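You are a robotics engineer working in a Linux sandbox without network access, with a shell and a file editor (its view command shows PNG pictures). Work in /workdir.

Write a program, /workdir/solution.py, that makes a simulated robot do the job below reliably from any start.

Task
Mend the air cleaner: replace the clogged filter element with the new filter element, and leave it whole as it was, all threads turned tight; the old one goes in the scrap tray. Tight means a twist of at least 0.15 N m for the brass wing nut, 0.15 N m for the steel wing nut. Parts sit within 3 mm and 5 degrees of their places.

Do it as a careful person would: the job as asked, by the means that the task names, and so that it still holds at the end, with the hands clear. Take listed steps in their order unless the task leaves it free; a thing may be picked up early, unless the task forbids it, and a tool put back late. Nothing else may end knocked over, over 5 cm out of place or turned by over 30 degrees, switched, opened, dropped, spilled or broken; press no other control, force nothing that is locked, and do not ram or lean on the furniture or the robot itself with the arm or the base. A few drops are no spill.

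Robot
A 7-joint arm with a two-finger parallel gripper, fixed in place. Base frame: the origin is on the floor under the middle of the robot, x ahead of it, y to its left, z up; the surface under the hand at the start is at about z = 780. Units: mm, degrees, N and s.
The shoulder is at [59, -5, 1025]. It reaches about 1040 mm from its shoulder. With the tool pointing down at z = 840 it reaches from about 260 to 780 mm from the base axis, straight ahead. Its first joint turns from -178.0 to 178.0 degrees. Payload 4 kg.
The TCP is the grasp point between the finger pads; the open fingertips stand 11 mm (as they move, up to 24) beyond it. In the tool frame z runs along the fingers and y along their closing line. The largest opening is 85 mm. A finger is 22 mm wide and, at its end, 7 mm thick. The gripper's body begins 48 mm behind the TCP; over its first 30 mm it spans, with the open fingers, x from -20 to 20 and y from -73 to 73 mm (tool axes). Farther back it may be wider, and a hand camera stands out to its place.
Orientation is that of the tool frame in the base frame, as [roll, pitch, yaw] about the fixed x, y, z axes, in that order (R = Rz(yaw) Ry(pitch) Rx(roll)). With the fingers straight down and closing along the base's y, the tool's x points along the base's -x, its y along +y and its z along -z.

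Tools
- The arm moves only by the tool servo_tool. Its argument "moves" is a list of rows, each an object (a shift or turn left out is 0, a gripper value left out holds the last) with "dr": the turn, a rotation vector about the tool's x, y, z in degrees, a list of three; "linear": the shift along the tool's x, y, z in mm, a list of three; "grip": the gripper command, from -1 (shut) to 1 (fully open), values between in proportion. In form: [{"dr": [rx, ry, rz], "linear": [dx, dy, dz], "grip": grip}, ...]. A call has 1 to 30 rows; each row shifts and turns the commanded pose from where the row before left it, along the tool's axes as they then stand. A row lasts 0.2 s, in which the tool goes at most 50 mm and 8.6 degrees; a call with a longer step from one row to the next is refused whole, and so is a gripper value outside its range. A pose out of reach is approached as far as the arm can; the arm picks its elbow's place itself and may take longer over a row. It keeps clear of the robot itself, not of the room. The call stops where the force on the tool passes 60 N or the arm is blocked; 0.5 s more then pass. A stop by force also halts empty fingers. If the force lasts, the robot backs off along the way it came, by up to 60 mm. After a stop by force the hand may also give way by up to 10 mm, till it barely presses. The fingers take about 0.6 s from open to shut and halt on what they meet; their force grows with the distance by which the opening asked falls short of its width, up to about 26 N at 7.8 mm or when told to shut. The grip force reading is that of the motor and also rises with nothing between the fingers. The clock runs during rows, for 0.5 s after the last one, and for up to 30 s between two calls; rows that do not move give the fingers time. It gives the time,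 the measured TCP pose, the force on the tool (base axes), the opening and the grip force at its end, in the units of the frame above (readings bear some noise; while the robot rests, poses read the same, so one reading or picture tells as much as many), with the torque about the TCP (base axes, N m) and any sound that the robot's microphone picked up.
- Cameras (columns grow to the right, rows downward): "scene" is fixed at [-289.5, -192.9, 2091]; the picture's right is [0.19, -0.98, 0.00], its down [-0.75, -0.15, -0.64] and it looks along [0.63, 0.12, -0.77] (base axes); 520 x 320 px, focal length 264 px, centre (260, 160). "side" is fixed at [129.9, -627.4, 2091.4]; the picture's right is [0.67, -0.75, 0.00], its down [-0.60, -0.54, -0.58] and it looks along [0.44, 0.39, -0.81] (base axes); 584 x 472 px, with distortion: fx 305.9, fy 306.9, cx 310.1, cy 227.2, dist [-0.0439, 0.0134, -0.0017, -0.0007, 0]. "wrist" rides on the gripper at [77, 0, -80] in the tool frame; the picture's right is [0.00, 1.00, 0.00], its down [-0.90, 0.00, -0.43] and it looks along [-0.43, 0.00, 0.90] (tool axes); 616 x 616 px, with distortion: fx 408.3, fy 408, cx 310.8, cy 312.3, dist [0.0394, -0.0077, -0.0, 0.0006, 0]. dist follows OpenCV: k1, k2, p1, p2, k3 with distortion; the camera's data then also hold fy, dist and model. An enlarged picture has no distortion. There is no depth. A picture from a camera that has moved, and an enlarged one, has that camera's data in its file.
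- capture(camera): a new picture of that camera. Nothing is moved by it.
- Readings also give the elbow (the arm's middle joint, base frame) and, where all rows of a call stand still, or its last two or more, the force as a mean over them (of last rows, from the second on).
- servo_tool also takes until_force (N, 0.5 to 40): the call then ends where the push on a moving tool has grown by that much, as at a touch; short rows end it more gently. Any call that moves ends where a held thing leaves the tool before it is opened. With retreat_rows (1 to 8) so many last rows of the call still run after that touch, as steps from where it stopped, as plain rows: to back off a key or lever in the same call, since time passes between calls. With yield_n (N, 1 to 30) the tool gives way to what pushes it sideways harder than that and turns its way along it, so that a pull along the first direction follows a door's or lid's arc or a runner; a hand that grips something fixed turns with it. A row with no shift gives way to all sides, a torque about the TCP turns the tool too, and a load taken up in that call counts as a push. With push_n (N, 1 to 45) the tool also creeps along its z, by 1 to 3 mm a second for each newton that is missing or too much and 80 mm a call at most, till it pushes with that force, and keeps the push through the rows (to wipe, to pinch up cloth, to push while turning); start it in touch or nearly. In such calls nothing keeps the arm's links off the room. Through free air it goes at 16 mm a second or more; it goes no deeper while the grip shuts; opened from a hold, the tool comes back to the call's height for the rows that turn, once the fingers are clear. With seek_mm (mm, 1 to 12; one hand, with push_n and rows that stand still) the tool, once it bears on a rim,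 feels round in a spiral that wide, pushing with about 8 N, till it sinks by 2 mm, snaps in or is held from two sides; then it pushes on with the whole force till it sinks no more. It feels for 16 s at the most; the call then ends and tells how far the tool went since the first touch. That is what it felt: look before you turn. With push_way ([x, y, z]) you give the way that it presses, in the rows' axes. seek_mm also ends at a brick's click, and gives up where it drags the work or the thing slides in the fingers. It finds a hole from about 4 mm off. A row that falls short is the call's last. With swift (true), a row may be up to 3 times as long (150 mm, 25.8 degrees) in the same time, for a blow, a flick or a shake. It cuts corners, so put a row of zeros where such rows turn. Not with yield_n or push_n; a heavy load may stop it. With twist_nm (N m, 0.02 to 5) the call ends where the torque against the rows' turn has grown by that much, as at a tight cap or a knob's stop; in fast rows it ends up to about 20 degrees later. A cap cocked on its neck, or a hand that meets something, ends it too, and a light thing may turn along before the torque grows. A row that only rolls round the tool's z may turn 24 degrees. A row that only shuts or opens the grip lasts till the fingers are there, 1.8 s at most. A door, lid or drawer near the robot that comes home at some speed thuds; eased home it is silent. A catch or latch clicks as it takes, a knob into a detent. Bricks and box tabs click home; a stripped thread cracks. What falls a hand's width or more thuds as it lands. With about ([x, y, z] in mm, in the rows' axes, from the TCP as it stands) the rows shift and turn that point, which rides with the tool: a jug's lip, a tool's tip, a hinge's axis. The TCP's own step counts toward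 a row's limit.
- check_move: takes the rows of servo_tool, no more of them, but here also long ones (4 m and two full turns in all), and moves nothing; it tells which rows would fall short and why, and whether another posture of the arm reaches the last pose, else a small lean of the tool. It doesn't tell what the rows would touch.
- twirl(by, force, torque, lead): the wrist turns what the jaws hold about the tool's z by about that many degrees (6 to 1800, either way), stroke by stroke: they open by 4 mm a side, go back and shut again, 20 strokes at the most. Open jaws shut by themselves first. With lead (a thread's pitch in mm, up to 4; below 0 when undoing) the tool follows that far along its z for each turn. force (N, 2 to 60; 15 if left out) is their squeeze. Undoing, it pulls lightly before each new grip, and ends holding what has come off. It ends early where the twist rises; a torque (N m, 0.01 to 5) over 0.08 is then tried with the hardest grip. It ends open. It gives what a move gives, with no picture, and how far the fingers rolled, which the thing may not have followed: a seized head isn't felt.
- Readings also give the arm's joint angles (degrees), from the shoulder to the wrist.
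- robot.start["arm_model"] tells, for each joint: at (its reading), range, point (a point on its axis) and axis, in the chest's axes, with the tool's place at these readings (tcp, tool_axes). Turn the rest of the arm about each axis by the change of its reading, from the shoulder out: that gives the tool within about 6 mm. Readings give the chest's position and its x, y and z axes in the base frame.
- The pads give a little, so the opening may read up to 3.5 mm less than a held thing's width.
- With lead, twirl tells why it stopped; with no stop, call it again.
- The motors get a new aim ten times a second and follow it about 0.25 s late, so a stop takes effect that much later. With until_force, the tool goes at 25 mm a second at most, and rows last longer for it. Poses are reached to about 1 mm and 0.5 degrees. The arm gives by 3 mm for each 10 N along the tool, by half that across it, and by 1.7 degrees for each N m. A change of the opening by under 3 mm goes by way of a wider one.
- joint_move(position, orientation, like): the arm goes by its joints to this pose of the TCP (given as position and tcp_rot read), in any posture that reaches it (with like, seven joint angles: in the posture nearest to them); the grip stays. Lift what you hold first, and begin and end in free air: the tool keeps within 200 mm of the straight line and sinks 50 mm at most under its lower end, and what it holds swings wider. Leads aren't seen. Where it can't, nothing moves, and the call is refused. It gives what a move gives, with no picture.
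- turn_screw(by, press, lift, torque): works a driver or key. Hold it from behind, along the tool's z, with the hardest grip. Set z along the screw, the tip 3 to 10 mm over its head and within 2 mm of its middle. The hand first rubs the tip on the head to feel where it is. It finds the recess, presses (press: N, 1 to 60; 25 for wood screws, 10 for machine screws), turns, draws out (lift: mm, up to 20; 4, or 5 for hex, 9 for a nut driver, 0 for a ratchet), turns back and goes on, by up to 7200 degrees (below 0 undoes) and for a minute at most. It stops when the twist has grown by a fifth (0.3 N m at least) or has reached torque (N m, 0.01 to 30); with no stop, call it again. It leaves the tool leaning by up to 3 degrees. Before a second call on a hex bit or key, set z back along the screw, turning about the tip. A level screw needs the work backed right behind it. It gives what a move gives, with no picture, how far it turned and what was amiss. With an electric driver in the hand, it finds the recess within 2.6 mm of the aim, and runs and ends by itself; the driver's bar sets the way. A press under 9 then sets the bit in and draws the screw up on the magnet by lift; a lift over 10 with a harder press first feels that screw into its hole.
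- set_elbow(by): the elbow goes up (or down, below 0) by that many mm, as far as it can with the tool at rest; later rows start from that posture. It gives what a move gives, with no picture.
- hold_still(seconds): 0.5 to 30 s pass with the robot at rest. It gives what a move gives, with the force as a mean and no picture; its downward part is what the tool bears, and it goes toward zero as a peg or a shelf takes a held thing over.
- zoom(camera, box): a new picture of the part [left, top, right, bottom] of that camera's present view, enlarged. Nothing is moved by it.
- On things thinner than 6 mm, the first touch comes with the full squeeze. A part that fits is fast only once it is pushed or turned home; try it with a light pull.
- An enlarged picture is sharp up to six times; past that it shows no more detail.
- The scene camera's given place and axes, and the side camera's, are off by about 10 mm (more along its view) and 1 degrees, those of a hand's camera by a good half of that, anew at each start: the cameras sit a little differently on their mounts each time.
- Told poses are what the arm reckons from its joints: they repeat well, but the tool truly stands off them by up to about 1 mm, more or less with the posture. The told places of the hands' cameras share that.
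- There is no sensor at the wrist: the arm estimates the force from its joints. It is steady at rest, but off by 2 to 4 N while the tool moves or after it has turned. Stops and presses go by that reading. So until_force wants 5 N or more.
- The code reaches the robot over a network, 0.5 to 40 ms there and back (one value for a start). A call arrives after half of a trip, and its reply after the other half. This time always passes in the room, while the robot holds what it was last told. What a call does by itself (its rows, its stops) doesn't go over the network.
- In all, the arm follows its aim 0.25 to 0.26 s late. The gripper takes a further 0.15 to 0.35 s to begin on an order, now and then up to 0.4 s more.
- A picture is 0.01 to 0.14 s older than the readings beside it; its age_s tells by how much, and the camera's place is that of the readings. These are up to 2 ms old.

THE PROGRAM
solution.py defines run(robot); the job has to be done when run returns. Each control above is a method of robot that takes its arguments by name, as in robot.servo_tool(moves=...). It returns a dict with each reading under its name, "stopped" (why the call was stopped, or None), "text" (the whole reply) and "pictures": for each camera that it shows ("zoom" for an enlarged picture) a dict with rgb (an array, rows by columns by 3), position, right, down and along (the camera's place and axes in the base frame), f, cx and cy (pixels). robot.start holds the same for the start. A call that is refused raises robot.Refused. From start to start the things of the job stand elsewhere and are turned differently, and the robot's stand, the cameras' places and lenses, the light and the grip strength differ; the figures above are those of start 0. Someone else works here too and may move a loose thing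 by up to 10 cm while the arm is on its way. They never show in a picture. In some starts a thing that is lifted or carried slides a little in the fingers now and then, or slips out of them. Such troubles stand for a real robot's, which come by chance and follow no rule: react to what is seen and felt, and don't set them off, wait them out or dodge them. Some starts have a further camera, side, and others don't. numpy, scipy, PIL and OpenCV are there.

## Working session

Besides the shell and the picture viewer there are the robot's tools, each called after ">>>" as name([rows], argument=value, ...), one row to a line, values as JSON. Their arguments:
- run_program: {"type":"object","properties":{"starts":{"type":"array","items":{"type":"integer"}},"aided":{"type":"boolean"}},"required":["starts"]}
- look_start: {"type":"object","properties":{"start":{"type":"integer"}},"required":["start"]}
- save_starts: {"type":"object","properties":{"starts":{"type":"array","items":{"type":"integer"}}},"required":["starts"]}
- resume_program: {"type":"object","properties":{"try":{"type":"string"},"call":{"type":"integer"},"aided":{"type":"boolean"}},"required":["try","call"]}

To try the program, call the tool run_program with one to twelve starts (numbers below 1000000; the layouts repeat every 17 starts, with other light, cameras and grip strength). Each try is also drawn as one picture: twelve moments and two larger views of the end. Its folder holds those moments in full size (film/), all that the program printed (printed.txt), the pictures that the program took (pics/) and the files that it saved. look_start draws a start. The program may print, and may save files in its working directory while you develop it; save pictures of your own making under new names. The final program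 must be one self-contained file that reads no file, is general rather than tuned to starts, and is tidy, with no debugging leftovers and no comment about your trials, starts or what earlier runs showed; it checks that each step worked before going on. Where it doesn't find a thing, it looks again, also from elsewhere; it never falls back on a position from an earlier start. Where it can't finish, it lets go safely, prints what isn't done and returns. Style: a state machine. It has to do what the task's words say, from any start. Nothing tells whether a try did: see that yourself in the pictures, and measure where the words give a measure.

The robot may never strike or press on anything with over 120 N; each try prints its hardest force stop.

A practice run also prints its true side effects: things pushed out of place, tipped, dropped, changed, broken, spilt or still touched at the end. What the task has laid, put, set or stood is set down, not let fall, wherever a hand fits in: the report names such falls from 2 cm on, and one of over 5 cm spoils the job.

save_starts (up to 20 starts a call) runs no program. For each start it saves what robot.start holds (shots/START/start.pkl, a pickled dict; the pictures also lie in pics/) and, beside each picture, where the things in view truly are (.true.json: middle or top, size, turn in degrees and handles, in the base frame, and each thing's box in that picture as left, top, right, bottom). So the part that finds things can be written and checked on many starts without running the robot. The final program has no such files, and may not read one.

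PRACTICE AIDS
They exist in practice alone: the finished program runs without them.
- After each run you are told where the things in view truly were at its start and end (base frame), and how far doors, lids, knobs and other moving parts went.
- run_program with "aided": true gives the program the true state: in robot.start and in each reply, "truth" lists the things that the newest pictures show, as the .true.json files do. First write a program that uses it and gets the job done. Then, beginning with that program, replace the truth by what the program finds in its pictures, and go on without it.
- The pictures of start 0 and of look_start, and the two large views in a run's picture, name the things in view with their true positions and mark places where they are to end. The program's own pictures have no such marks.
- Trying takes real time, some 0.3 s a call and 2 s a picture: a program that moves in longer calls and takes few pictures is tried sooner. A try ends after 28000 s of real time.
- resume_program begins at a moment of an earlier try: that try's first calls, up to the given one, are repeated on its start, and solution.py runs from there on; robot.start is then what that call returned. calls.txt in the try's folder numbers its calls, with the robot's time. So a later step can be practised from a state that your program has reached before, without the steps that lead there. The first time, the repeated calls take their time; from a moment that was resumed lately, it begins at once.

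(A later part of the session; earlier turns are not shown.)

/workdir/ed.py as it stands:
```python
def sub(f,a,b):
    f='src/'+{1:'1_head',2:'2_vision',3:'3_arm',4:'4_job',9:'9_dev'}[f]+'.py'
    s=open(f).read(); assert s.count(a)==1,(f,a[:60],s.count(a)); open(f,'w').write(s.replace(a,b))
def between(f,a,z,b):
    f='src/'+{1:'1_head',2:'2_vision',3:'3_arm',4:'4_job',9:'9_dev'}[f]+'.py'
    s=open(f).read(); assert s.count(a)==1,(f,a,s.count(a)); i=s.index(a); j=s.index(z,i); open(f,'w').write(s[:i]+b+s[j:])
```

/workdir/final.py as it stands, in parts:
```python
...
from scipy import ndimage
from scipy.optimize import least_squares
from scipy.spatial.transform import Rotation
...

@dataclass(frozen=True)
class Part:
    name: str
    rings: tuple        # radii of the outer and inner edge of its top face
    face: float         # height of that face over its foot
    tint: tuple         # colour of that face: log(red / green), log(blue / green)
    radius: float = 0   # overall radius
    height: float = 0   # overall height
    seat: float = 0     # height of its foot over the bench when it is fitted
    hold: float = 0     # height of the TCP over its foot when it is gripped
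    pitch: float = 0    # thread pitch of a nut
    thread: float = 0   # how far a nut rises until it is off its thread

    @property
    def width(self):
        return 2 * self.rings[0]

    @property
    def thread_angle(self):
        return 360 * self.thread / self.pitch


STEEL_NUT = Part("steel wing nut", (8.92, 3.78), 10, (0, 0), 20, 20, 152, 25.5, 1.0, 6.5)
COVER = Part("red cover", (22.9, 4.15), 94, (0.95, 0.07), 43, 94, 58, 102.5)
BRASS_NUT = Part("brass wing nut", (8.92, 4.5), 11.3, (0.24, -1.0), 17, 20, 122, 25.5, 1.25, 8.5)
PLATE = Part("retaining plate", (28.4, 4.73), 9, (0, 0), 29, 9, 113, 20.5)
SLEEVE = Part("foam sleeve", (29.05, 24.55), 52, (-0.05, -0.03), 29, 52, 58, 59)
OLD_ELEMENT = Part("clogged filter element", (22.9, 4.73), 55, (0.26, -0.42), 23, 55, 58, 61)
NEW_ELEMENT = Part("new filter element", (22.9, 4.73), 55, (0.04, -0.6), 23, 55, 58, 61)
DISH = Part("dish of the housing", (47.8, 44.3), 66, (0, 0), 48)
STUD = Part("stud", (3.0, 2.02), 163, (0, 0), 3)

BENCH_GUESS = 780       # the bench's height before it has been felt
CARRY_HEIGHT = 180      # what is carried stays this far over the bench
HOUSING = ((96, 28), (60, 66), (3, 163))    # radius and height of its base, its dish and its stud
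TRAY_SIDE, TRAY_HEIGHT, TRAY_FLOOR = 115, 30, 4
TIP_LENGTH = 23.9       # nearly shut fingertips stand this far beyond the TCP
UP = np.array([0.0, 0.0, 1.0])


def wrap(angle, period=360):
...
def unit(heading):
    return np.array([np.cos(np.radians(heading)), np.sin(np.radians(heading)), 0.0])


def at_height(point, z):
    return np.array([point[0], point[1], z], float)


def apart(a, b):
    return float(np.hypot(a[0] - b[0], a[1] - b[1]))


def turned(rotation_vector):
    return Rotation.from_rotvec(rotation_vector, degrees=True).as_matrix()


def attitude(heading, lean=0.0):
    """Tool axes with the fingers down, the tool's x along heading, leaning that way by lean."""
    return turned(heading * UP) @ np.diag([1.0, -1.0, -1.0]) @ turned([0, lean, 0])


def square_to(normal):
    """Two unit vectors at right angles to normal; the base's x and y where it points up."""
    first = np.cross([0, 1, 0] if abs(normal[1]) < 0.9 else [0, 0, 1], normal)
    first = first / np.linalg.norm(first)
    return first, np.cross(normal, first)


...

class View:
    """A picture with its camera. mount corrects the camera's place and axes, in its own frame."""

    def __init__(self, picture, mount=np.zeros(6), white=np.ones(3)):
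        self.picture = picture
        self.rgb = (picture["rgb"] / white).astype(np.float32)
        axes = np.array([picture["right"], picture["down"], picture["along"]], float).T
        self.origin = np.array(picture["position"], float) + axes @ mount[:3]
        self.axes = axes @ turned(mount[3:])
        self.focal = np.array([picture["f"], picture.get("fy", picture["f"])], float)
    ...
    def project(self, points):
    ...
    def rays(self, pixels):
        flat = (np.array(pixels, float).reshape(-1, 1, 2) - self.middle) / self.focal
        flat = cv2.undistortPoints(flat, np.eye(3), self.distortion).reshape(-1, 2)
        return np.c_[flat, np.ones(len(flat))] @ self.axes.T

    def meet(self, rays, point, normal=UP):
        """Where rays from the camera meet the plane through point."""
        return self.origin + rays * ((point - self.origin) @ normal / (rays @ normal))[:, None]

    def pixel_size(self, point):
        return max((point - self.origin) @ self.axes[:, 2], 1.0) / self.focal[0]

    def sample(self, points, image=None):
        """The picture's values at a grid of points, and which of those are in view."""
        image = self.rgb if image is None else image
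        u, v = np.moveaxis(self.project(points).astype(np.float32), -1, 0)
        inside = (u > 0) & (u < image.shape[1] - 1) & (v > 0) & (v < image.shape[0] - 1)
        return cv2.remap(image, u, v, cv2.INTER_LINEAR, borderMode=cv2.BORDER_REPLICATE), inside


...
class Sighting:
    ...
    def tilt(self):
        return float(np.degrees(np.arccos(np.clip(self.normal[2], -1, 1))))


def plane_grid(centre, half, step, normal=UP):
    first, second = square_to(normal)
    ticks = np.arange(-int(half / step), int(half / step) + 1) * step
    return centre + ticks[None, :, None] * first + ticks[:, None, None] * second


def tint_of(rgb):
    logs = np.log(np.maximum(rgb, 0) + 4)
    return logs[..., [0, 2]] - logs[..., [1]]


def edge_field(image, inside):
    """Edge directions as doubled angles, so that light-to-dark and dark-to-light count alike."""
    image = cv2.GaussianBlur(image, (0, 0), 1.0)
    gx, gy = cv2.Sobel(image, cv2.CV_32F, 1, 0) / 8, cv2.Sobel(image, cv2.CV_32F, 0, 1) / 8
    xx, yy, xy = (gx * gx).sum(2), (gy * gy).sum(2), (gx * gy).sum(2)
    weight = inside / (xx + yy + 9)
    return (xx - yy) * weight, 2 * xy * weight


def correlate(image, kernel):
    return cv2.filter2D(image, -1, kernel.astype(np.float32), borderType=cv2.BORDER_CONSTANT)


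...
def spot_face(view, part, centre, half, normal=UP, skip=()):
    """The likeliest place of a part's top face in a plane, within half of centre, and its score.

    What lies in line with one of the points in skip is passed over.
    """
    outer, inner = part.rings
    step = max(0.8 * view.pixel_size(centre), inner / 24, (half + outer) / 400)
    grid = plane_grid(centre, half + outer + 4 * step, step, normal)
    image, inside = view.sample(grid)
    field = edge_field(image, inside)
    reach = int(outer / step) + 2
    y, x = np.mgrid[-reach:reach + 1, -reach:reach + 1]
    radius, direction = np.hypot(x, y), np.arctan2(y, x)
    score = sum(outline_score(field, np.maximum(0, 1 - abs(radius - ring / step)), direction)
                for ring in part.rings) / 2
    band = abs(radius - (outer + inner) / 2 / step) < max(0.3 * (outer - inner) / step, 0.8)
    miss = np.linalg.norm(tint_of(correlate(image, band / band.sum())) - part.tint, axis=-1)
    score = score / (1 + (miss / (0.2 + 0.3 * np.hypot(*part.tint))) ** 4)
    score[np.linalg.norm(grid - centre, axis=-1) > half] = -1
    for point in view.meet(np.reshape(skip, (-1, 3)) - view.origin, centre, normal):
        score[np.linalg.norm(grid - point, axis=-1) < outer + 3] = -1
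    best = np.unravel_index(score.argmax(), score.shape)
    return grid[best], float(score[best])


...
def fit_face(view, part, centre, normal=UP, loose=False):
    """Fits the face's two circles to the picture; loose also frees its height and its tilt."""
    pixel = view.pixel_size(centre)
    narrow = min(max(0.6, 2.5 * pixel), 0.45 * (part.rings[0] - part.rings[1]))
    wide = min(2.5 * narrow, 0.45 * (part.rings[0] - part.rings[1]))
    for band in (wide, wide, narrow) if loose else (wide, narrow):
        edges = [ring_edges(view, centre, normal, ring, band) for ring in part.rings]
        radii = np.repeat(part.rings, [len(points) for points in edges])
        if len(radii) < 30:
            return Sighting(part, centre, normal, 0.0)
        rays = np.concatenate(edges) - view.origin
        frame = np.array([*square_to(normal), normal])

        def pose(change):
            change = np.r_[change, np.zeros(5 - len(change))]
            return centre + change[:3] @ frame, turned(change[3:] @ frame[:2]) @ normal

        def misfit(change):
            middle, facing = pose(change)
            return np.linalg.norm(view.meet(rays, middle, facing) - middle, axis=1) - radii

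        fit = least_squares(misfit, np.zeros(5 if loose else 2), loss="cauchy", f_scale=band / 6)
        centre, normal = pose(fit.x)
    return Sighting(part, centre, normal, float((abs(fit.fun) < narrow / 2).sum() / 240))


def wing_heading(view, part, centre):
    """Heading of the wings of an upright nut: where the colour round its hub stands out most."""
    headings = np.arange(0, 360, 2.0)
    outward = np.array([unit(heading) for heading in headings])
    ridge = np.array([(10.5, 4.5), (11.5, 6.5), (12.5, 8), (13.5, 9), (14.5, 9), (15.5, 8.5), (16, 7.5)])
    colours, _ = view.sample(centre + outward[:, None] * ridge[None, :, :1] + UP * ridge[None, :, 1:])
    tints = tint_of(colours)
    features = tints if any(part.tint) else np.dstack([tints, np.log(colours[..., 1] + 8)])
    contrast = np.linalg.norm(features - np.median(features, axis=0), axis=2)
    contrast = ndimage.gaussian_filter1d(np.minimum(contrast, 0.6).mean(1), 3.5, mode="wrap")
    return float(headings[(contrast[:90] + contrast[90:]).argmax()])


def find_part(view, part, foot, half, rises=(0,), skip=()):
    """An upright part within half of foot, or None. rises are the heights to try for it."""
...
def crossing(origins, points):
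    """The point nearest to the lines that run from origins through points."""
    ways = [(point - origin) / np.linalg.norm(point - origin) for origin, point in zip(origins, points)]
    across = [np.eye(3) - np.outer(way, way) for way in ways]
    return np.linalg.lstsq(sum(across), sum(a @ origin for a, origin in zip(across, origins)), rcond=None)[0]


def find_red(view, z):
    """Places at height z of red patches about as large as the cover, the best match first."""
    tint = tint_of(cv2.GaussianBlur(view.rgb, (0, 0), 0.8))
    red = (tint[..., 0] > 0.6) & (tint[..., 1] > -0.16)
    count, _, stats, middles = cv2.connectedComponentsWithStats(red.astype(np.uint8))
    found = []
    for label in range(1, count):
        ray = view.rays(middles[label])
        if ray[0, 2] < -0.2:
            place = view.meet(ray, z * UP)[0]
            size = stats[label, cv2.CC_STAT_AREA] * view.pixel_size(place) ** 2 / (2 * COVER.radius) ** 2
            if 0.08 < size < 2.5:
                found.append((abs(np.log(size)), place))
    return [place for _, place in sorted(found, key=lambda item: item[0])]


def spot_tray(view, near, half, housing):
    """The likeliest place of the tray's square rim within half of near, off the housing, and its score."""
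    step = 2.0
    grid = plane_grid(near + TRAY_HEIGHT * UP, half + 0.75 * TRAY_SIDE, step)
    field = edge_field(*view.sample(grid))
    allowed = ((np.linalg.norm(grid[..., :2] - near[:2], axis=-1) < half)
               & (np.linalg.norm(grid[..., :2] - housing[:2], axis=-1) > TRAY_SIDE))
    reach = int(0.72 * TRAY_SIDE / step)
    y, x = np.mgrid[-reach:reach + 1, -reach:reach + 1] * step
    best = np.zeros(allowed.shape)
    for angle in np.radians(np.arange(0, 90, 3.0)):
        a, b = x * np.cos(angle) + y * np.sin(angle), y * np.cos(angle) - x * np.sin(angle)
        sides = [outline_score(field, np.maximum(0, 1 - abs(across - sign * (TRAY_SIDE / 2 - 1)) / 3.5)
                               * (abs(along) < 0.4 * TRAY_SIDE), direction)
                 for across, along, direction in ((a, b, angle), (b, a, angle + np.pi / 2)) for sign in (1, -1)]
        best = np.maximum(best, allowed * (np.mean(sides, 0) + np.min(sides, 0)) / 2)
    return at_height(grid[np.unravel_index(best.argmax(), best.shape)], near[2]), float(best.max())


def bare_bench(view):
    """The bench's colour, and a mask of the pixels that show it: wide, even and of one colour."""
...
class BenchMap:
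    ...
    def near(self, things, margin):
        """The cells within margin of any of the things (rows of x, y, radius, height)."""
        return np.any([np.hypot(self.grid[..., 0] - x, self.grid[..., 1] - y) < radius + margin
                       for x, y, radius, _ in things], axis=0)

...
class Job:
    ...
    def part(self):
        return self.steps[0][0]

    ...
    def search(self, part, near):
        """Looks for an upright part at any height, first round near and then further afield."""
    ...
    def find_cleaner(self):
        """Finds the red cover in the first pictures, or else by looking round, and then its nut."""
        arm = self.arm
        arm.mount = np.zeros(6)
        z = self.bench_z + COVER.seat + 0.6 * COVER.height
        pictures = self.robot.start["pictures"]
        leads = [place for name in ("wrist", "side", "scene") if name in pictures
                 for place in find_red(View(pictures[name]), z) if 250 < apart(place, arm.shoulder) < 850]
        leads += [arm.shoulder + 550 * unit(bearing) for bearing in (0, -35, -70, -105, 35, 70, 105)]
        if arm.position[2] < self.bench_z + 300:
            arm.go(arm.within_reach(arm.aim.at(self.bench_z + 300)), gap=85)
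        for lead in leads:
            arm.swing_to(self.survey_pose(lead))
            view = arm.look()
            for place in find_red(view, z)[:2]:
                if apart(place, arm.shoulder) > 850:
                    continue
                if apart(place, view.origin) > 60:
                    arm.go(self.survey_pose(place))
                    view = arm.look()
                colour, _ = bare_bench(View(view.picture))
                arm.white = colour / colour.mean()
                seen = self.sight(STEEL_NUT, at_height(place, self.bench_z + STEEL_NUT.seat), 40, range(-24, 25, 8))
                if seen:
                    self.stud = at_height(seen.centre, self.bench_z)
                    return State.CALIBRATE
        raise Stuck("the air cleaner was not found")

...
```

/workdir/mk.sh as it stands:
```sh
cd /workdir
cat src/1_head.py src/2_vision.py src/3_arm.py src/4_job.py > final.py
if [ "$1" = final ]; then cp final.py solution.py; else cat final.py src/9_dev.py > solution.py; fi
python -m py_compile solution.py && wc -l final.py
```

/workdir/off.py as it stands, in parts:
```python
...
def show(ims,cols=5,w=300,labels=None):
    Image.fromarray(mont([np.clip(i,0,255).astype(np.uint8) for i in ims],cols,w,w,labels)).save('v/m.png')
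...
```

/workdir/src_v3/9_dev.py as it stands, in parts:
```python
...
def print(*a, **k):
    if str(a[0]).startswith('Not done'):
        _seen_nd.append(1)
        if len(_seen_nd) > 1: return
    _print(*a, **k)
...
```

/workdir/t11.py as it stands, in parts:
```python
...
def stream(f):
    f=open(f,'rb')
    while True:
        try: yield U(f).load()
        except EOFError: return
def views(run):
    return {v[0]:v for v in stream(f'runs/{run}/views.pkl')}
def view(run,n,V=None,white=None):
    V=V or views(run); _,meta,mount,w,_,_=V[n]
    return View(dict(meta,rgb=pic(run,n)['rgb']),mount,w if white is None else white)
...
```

```bash
cd /workdir && cat > t12.py <<'E'
from t11 import *
def white(run,V):
    full=[n for n,v in V.items() if 'dist' in v[1]]
    return bare_bench(view(run,full[0],V,np.ones(3)))[0]/120
def feat(rgb):
    return np.concatenate([tint_of(rgb),np.log((rgb[...,1:2]+4)/124)],-1)
if __name__=='__main__':
  for run,ns in (('023_start1',(85,88)),('023_start11',(72,75)),('023_start5',(73,76)),('023_start2',(42,44)),('023_start3',(105,108)),('023_start10',(63,66)),('023_start6',(69,71)),('023_start7',(69,71))):
    V=views(run); w=white(run,V)
    X=np.concatenate([feat(cv2.GaussianBlur(view(run,n,V,w).rgb,(0,0),4))[::4,::4].reshape(-1,3) for n in ns]).astype(np.float32)
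    W=np.array([1,1,.2],np.float32)
    _,lab,c=cv2.kmeans(X*W,9,None,(3,30,.001),3,cv2.KMEANS_PP_CENTERS)
    print(run,' '.join('(%.2f %.2f %.2f)%d%%'%(*(c[i]/W),100*(lab==i).mean()) for i in np.argsort(c[:,0]-c[:,1])))
E
python t12.py
```

```text
023_start1 (-0.07 0.03 -0.12)4% (-0.04 0.01 0.24)9% (-0.00 -0.01 -0.14)28% (0.00 -0.02 -0.46)18% (0.02 -0.02 0.45)6% (0.15 -0.21 -0.97)13% (0.14 -0.33 -0.42)3% (0.05 -0.46 0.35)2% (0.13 -0.65 0.12)13%
023_start11 (-0.03 0.01 0.56)4% (-0.04 -0.02 0.32)20% (-0.01 0.01 0.13)15% (-0.01 0.00 0.01)22% (-0.01 0.00 -0.10)20% (-0.01 -0.00 -0.28)12% (-0.01 -0.01 -0.53)3% (-0.00 -0.01 -1.20)0% (0.04 -0.15 -0.65)0%
023_start5 (-0.04 -0.01 0.29)15% (-0.01 0.01 -0.41)26% (-0.01 0.00 -0.14)20% (0.01 0.00 -0.78)9% (0.15 -0.23 -0.93)7% (0.43 0.02 -0.73)1% (0.87 0.06 -0.69)13% (1.00 0.08 -0.82)4% (1.22 0.13 -1.18)1%
023_start2 (-0.02 0.00 0.60)3% (0.00 0.01 -0.00)29% (0.02 -0.01 -0.37)10% (0.27 0.02 -0.28)1% (0.56 0.03 -0.42)1% (0.84 0.05 -0.53)7% (1.00 0.08 -0.64)24% (1.10 0.10 -0.80)11% (1.28 0.13 -1.04)9%
023_start3 (-0.01 0.00 0.07)40% (-0.00 -0.00 -0.09)33% (-0.00 -0.01 -0.34)8% (0.06 -0.18 -0.28)1% (0.11 -0.40 -0.16)1% (0.08 -0.57 0.57)8% (0.14 -0.63 -0.24)4% (0.22 -0.64 -2.16)0% (0.23 -0.83 0.16)1%
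023_start10 (-0.06 0.01 -0.10)13% (-0.04 0.01 0.17)31% (-0.01 0.01 -0.40)5% (-0.01 0.01 -0.22)16% (-0.01 0.01 -0.05)17% (0.07 -0.12 -0.38)1% (0.15 -0.20 -1.11)6% (0.16 -0.22 -0.89)5% (0.16 -0.32 -0.49)2%
023_start6 (-0.01 0.00 -0.08)43% (0.02 -0.01 -0.54)20% (0.46 -0.02 -0.80)1% (0.08 -0.45 0.16)3% (0.12 -0.65 0.11)14% (0.90 0.06 -0.75)9% (1.24 0.09 -1.19)5% (0.68 -0.51 -0.98)1% (1.05 -0.22 -1.09)1%
023_start7 (-0.03 0.03 0.52)6% (-0.01 0.01 0.11)41% (-0.01 0.00 -0.07)20% (-0.01 0.00 -0.35)10% (-0.00 -0.02 -1.06)0% (0.06 -0.15 -0.53)5% (0.15 -0.22 -0.99)6% (0.16 -0.23 -0.78)6% (0.16 -0.33 -0.38)2%
```

```bash
cd /workdir && cat > t13.py <<'E'
from t12 import *
ims=[];ls=[]
T={'new':(0.3,9),'red':(-1.0,9),'bra':(0.0,9),'foa':(0.05,9),'clo':(-.6,0),'ret':(0.35,9)}
for run in sorted(os.listdir('runs')):
    if run[:3]!='023': continue
    V=views(run); w=white(run,V)
    for n,name,a,k,r,sc in stream(f'runs/{run}/finds.pkl'):
        if r and name[:3] in T:
            p=PARTS[name]; v=view(run,n,V,w)
            g=np.array([[r[0]+np.mean(p.rings)*unit(t) for t in range(0,360,20)]])
            f=feat(np.median(v.sample(g)[0][0],0))
            if not T[name[:3]][0]<f[2]<T[name[:3]][1] and r[1]>.5:
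                ims.append(v.sample(plane_grid(r[0],p.radius*1.6+10,.5))[0]); ls.append(f'{run[9:]}:{n} {name[:3]} {f[2]:.1f} s{r[1]:.1f}')
print(len(ims)); show(ims[:40],10,160,ls[:40])
E
python t13.py
```

```text
62
```

View /workdir/v/m.png

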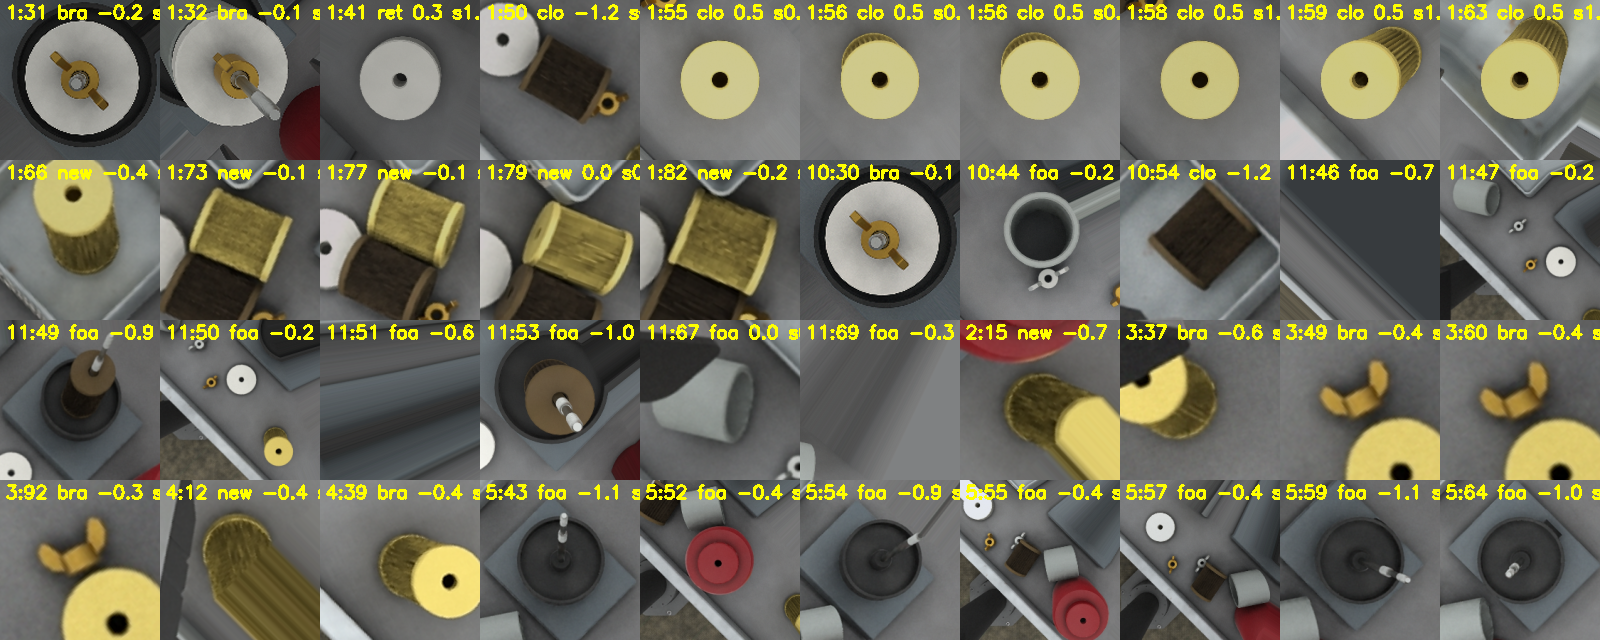

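```bash
cd /workdir && cat > t14.py <<'E'
from t12 import *
P2=dict(PARTS,**{DISH.name:DISH,STUD.name:STUD}); out={}
for run in sorted(os.listdir('runs')):
    if run[:3]!='023': continue
    V=views(run); w=white(run,V)
    for n,name,a,k,r,sc in stream(f'runs/{run}/finds.pkl'):
        if r and sc>0.55 and r[1]>.6:
            p=P2[name]; v=view(run,n,V,w)
            g=np.array([[r[0]+np.mean(p.rings)*unit(t) for t in range(0,360,20)]])
            out.setdefault(name,[]).append(feat(np.mean(v.sample(g)[0][0],0)))
for k,v in out.items():
    v=np.array(v); print(k,len(v),*np.percentile(v,[0,10,50,90,100],axis=0).T)
show([pic('023_start3',108)['rgb'][220:480,230:490],pic('023_start2',45)['rgb'],pic('023_start2',46)['rgb'],pic('023_start6',72)['rgb']],4,400)
E
python t14.py
```

```text
steel wing nut 45 [-0.03 -0.03 -0.02 -0.01 -0.  ] [-0.03 -0.02 -0.01 -0.    0.01] [0.41 0.44 0.51 0.64 0.75]
new filter element 54 [-0.01  0.03  0.07  0.1   0.1 ] [-0.6  -0.59 -0.54 -0.42 -0.39] [0.27 0.48 0.56 0.65 0.69]
red cover 40 [0.64 0.79 0.9  0.94 1.  ] [0.01 0.05 0.07 0.07 0.08] [-1.42 -1.11 -0.65 -0.55 -0.48]
brass wing nut 33 [0.18 0.19 0.21 0.23 0.23] [-0.88 -0.85 -0.82 -0.71 -0.69] [-0.2   0.05  0.27  0.38  0.4 ]
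retaining plate 28 [-0.02 -0.01  0.    0.    0.01] [-0.04 -0.03 -0.03  0.01  0.03] [0.34 0.4  0.6  0.69 0.72]
foam sleeve 18 [-0.05 -0.04 -0.03  0.    0.04] [-0.07 -0.04 -0.02 -0.01  0.02] [-1.16 -0.95  0.18  0.32  0.42]
clogged filter element 12 [0.03 0.03 0.09 0.17 0.18] [-0.46 -0.42 -0.33 -0.32 -0.28] [-0.46 -0.35  0.13  0.5   0.51]
stud 17 [0.   0.   0.   0.04 0.14] [-0.05 -0.04 -0.04 -0.03 -0.03] [-0.1  -0.07  0.02  0.18  0.29]
```

View /workdir/v/m.png

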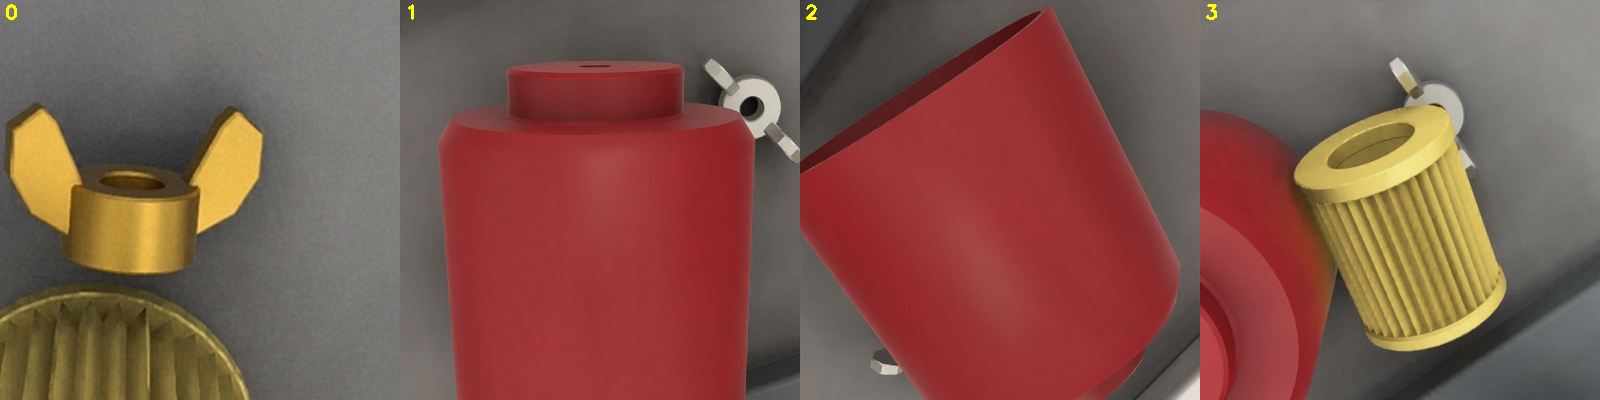

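```bash
cd /workdir && cat > e1.py <<'E'
from ed import *
sub(1,"from scipy.optimize import least_squares","from scipy.optimize import least_squares, minimize")
between(1,"@dataclass(frozen=True)\nclass Part","BENCH_GUESS",'''@dataclass(frozen=True)
class Part:
    name: str
    rings: tuple        # radii of the outer and inner edge of its top face
    face: float         # height of that face over its foot
    colour: tuple       # log(red / green), log(blue / green), log(brightness / the bench's)
    radius: float = 0   # overall radius
    height: float = 0   # overall height
    seat: float = 0     # height of its foot over the bench when it is fitted
    hold: float = 0     # height of the TCP over its foot when it is gripped
    waist: float = 0    # how far from its foot the pads grip it when it has toppled
    pitch: float = 0    # thread pitch of a nut
    thread: float = 0   # how far a nut rises until it is off its thread

    @property
    def width(self):
        return 2 * self.rings[0]

    @property
    def thread_angle(self):
        return 360 * self.thread / self.pitch

    @property
    def plain(self):
        """Whether its outline is a mere cylinder, alike from both ends."""
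        return self.radius < self.rings[0] + 1

    def pieces(self):
        """Its body as convex pieces: arrays of points about its middle, with z up and x along any wings."""
        circle = np.array([unit(angle) for angle in range(0, 360, 12)])
        profiles = [((self.rings[0], 0), (self.rings[0], self.face))] + [COVER_SKIRT] * (self is COVER)
        pieces = [np.vstack([radius * circle + z * UP for radius, z in profile]) for profile in profiles]
        if self.pitch:
            pieces += [np.array([(side * x, y, self.face + z) for x, z in WING for y in (-1.6, 1.6)])
                       for side in (1, -1)]
        return [piece - self.height / 2 * UP for piece in pieces]


STEEL_NUT = Part("steel wing nut", (8.92, 3.78), 10, (-0.01, -0.01, 0.52), 20, 20, 152, 25.5, 11, 1.0, 6.5)
COVER = Part("red cover", (22.9, 4.15), 94, (0.97, 0.07, -0.75), 43, 94, 58, 102.5, 96)
BRASS_NUT = Part("brass wing nut", (8.92, 4.5), 11.3, (0.24, -0.88, 0.1), 17, 20, 122, 25.5, 11, 1.25, 8.5)
PLATE = Part("retaining plate", (28.4, 4.73), 9, (0, -0.02, 0.55), 29, 9, 113, 20.5, 4.5)
SLEEVE = Part("foam sleeve", (29.05, 24.55), 52, (-0.04, -0.02, 0.27), 29, 52, 58, 59, 35)
OLD_ELEMENT = Part("clogged filter element", (22.9, 4.73), 55, (0.18, -0.3, -0.65), 23, 55, 58, 61, 38)
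NEW_ELEMENT = Part("new filter element", (22.9, 4.73), 55, (0.08, -0.58, 0.35), 23, 55, 58, 61, 38)
DISH = Part("dish of the housing", (47.8, 44.3), 66, (0, 0, -0.6), 48)
STUD = Part("stud", (3.0, 2.02), 163, (0, -0.03, 0.05), 3)

COVER_SKIRT = ((42.5, 0), (42.5, 74), (39.5, 80))     # radii and heights
WING = ((8, -8), (14, -4.5), (17.3, 1.5), (17.6, 6.5), (13.8, 10), (11.8, 8), (7.5, -0.5))  # from the hub's top
BENCH_GREY = 120        # pictures are scaled to show the bench this bright
''')
sub(2,'''    @property
    def tilt(self):
''','''    @property
    def middle(self):
        return self.foot + self.part.height / 2 * self.normal

    @property
    def tilt(self):
''')
sub(2,'''        return float(np.degrees(np.arccos(np.clip(self.normal[2], -1, 1))))
''','''        return float(np.degrees(np.arccos(np.clip(self.normal[2], -1, 1))))

    @property
    def base(self):
        """The point under its middle that is level with its lowest point."""
        return at_height(self.middle, np.vstack(self.pieces())[:, 2].min())

    def pieces(self):
        return [self.middle + piece @ frame_of(self.normal, self.wings) for piece in self.part.pieces()]

    def reversed(self):
        """The same cylinder with its ends swapped."""
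        return replace(self, centre=self.foot, normal=-self.normal)
''')
sub(1,'''def square_to(normal):
    """Two unit vectors at right angles to normal; the base's x and y where it points up."""
    first = np.cross([0, 1, 0] if abs(normal[1]) < 0.9 else [0, 0, 1], normal)
    first = first / np.linalg.norm(first)
    return first, np.cross(normal, first)
''','''def heading_of(way):
    return float(np.degrees(np.arctan2(way[1], way[0])))


def frame_of(normal, heading=0.0):
    """Three axes, as rows: the first as near to heading as it can be, the last along normal."""
    second = np.cross(normal, unit(heading) if abs(normal @ unit(heading)) < 0.9 else UP)
    second = second / np.linalg.norm(second)
    return np.array([np.cross(second, normal), second, normal])
''')
sub(2,'''    first, second = square_to(normal)
    ticks''','''    first, second, _ = frame_of(normal)
    ticks''')
sub(2,'''    first, second = square_to(normal)
    angles''','''    first, second, _ = frame_of(normal)
    angles''')
sub(2,"frame = np.array([*square_to(normal), normal])","frame = frame_of(normal)")
between(2,"def tint_of(rgb):","def edge_field",'''def colour_of(rgb):
    logs = np.log(np.maximum(rgb, 0) + 4)
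    return np.concatenate([logs[..., [0, 2]] - logs[..., [1]], logs[..., [1]] - np.log(BENCH_GREY + 4)], -1)


def tint_of(rgb):
    return colour_of(rgb)[..., :2]


def likeness(rgb, part, slack=0.0):
    """How much colours look like a part's, from 0 to 1; slack allows for shadows and blur."""
    strength = np.hypot(*part.colour[:2])
    spread = np.array([0.045, 0.045, 0.22]) + strength * np.array([0.3, 0.3, 0.9]) + slack * np.array([1, 1, 3])
    return 1 / (1 + (((colour_of(rgb) - part.colour) / spread) ** 2).sum(-1) ** 2)


''')
sub(2,'''    miss = np.linalg.norm(tint_of(correlate(image, band / band.sum())) - part.tint, axis=-1)
    score = score / (1 + (miss / (0.2 + 0.3 * np.hypot(*part.tint))) ** 4)
''','''    score = score * likeness(correlate(image, band / band.sum()), part, slack=0.15)
''')
sub(2,'''    tints = tint_of(colours)
    features = tints if any(part.tint) else np.dstack([tints, np.log(colours[..., 1] + 8)])
''','''    features = tint_of(colours) if part is BRASS_NUT else colour_of(colours)
''')
between(2,"def find_red(view, z):","def spot_tray",'''def find_standing(views, part, foot):
    """An upright part near foot, measured by its top face in views from several sides, or None."""
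    found = []
    for view in views:
        seen = find_part(view, part, foot, 14 if found else 40, range(-15, 16, 5) if found else range(-30, 31, 10))
        if seen:
            found.append((view, seen.centre))
            foot = seen.foot
    if len(found) < 2:
        return None
    centre = crossing([view.origin for view, _ in found], [centre for _, centre in found])
    slanted = max((fit_face(view, part, centre, loose=True) for view, _ in found[1:]), key=lambda seen: seen.support)
    if slanted.support < WHOLE_FACE or slanted.tilt > UPRIGHT:
        return None
    return find_part(found[0][0], part, centre - part.face * UP, 2)


def silhouette(view, pieces, size):
    """What convex pieces cover in a view, as a square mask of that size."""
    mask = np.zeros((size, size), np.uint8)
    for piece in pieces:
        pixels = (view.project(piece) + 0.5) * size / view.rgb.shape[1::-1] - 0.5
        cv2.fillConvexPoly(mask, cv2.convexHull(np.clip(pixels * 16, -3e4, 3e4).astype(np.int32)), 1, shift=4)
    return mask > 0


def find_patches(view, part, z, others=()):
    """Places at height z of patches of about a part's colour and size, the best match first.

    others are the pieces of things that are known to be something else.
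    """
    alike = likeness(cv2.GaussianBlur(view.rgb, (0, 0), 1.0), part) > 0.5
    if others:
        alike &= ~silhouette(view, others, len(alike))
    count, _, stats, middles = cv2.connectedComponentsWithStats(alike.astype(np.uint8))
    found = []
    for label in range(1, count):
        ray = view.rays(middles[label])
        if ray[0, 2] < -0.2:
            place = view.meet(ray, z * UP)[0]
            pixel = view.pixel_size(place)
            size = stats[label, cv2.CC_STAT_AREA] * pixel ** 2 / (part.width * max(part.height, part.radius))
            length = stats[label, [cv2.CC_STAT_WIDTH, cv2.CC_STAT_HEIGHT]].max() * pixel
            if 0.15 < size < 5 and length < 2.2 * max(part.height, 2 * part.radius):
                found.append((abs(np.log(size / 1.3)), place))
    return [place for _, place in sorted(found, key=lambda item: item[0])]


def fit_body(views, part, near, others):
    """A part in any attitude near a point, by the pose whose outline best covers its colour; or None."""
    leads = [(view.origin, min(patches, key=lambda place: apart(place, near))) for view in views
             if (patches := find_patches(view, part, near[2], others))]
    if len(leads) < 2:
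        return None
    start, pieces, size = crossing(*zip(*leads)), part.pieces(), 200
    maps = []
    for view in views:
        pixel = view.pixel_size(start) * len(view.rgb) / size
        alike = likeness(cv2.resize(view.rgb, (size, size), interpolation=cv2.INTER_AREA), part)
        gain = alike - 0.5 * cv2.GaussianBlur(alike, (0, 0), 5 / pixel) - 0.25
        known = silhouette(view, others, size)
        maps.append((view, np.where(known, -0.03, gain) * pixel ** 2, alike, ~known))

    def pose(values, axes):
        return start + values[:3], turned(3 * values[3:]) @ axes

    def covered(view, middle, axes):
        return silhouette(view, [middle + piece @ axes for piece in pieces], size)

    def improve(values, axes, step, tries):
        def cost(trial):
            return -sum(gain[covered(view, *pose(trial, axes))].sum() for view, gain, _, _ in maps)

        simplex = values + np.vstack([np.zeros(6), step * np.eye(6)])
        fit = minimize(cost, values, method="Nelder-Mead", options={"initial_simplex": simplex, "maxfev": tries})
        return fit.fun, fit.x, axes

    guesses = [attitude(heading + 90) @ turned([tilt, 0, 0])
               for tilt in (0, 90, 140, 180) for heading in range(0, 360, 45 if tilt == 90 else 90)]
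    fits = [improve(np.zeros(6), axes.T, 5, 90) for axes in guesses]
    for step, keep in ((3, 4), (2, 2), (1, 1)):
        fits = [improve(values, axes, step, 250) for _, values, axes in sorted(fits, key=lambda fit: fit[0])[:keep]]
    middle, axes = pose(*fits[0][1:])
    contrasts = []
    for view, _, alike, unknown in maps:
        inside = covered(view, middle, axes)
        around = ndimage.binary_dilation(inside, iterations=6) & ~inside
        contrasts.append(alike[inside & unknown].sum() / max((inside & unknown).sum(), 0.5 * inside.sum(), 1)
                         - alike[around & unknown].sum() / max(around.sum(), 1))
    centre = middle + (part.face - part.height / 2) * axes[2]
    seen = Sighting(part, centre, axes[2], float(np.mean(contrasts)), heading_of(axes[0]))
    return seen if seen.support > BODY_CONTRAST else None


''')
sub(2,'''class View:
''','''UPRIGHT = 8             # a part that tilts by less is taken to stand
WHOLE_FACE = 0.6        # a face with this much support shows both of its circles
BODY_CONTRAST = 0.3     # a part's outline stands out from its surroundings by at least this much


class View:
''')
E
python e1.py && grep -n "square_to\|\.tint\b\|find_red" src/*.py
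```

```text
src/4_job.py:471:                 for place in find_red(View(pictures[name]), z) if 250 < apart(place, arm.shoulder) < 850]
src/4_job.py:478:            for place in find_red(view, z)[:2]:
```

```bash
cd /workdir && cat > e1.py <<'E'
from ed import *
sub(2,'''    guesses = [attitude(heading + 90) @ turned([tilt, 0, 0])
               for tilt in (0, 90, 140, 180) for heading in range(0, 360, 45 if tilt == 90 else 90)]
    fits = [improve(np.zeros(6), axes.T, 5, 90) for axes in guesses]
''','''    fits = [improve(np.zeros(6), frame_of(turned(tilt * unit(heading)) @ UP, heading), 5, 90)
            for tilt in (0, 40, 90, 180) for heading in range(0, 360, 45 if tilt == 90 else 90)]
''')
sub(4,"find_red(View(pictures[name]), z) if 250 < apart(place, arm.shoulder) < 850]","find_patches(View(pictures[name]), COVER, z) if 250 < apart(place, arm.shoulder) < 850]")
sub(4,"find_red(view, z)[:2]","find_patches(view, COVER, z)[:2]")
sub(4,'''                colour, _ = bare_bench(View(view.picture))
                arm.white = colour / colour.mean()
''','''                arm.white = bare_bench(View(view.picture))[0] / BENCH_GREY
''')
E
python e1.py; sh mk.sh; cat > t15.py <<'E'
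from t12 import *
import re,time,final
final.BODY_CONTRAST=-1
def overlay(v,seen):
    im=np.clip(v.rgb,0,255).astype(np.uint8).copy()
    if seen:
        m=silhouette(v,seen.pieces(),len(im)).astype(np.uint8)
        cv2.drawContours(im,cv2.findContours(m,cv2.RETR_LIST,cv2.CHAIN_APPROX_NONE)[0],-1,(0,255,255),2)
        a,b=v.project(np.array([seen.middle,seen.centre+10*seen.normal])).astype(int); cv2.arrowedLine(im,tuple(a),tuple(b),(255,0,255),3)
    return im
if __name__=='__main__':
  ims=[]
  for s in (0,1,2,3,4,5,6,7,9,10,11):
    run=f'023_start{s}'; V=views(run); w=white(run,V); N=max(V)
    l=re.search(r'LIES (.*) (\(.*\))',open(f'runs/{run}/printed.txt').read()); p=PARTS[l[1]]; t=eval(l[2])
    vs=[view(run,n,V,w) for n in (N-5,N-3,N-1)]
    t0=time.time(); r=fit_body(vs,p,np.array([*t[0],780+p.radius]),[])
    print(s,p.name,t,r and (r.middle,round(r.tilt),round(heading_of(r.normal)),round(r.base[2],1),round(r.support,2)),round(time.time()-t0,1))
    ims+=[overlay(vs[0],r),likeness(cv2.GaussianBlur(vs[0].rgb,(0,0),1),p)[...,None].repeat(3,2)*255,overlay(vs[1],r),overlay(vs[2],r)]
  show(ims,8,190)
E
python t15.py
```

```text
1510 final.py
0 red cover ([350.0, -339.0], 829.0, -135.0, 30) (array([ 350.62, -339.04,  899.75]), 30, 105, np.float64(837.7), 0.76) 1.2
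1 new filter element ([317.0, -339.0], 770.0, 113.0, 90) (array([ 317.63, -338.49,  800.32]), 90, 23, np.float64(777.3), 0.83) 0.7
2 red cover ([473.0, -194.0], 761.0, -155.0, 91) (array([ 472.54, -193.57,  821.28]), 90, 115, np.float64(778.9), 0.82) 1.2
3 brass wing nut ([380.0, -292.0], 776.0, -27.0, 90) (array([ 380.39, -290.68,  786.51]), 92, -115, np.float64(777.6), 0.72) 1.3
4 brass wing nut ([330.0, -309.0], 780.0, -22.0, 0) (array([ 330.97, -308.22,  786.99]), 3, 159, np.float64(776.5), 0.55) 1.3
5 foam sleeve ([425.0, -341.0], 768.0, -101.0, 90) (array([ 423.36, -342.64,  805.09]), 94, -11, np.float64(774.4), 0.77) 0.7
6 new filter element ([360.0, -263.0], 774.0, 27.0, 100) (array([ 360.33, -263.27,  803.03]), 100, -60, np.float64(775.8), 0.75) 0.7
7 clogged filter element ([156.0, -466.0], 772.0, -65.0, 90) (array([ 156.15, -465.49,  800.92]), 92, -154, np.float64(777.4), 0.67) 0.7
9 red cover ([523.0, -82.0], 778.0, 147.0, 177) (array([ 225.4 ,  175.49, -790.89]), 83, 66, np.float64(-838.8), 0.15) 1.0
10 clogged filter element ([414.0, -529.0], 778.0, -135.0, 90) (array([ 414.13, -528.58,  802.81]), 87, 135, np.float64(778.7), 0.58) 0.7
11 foam sleeve ([304.0, -293.0], 779.0, 103.0, 90) (array([ 304.26, -292.97,  808.05]), 91, 13, np.float64(778.7), 0.77) 0.7
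```

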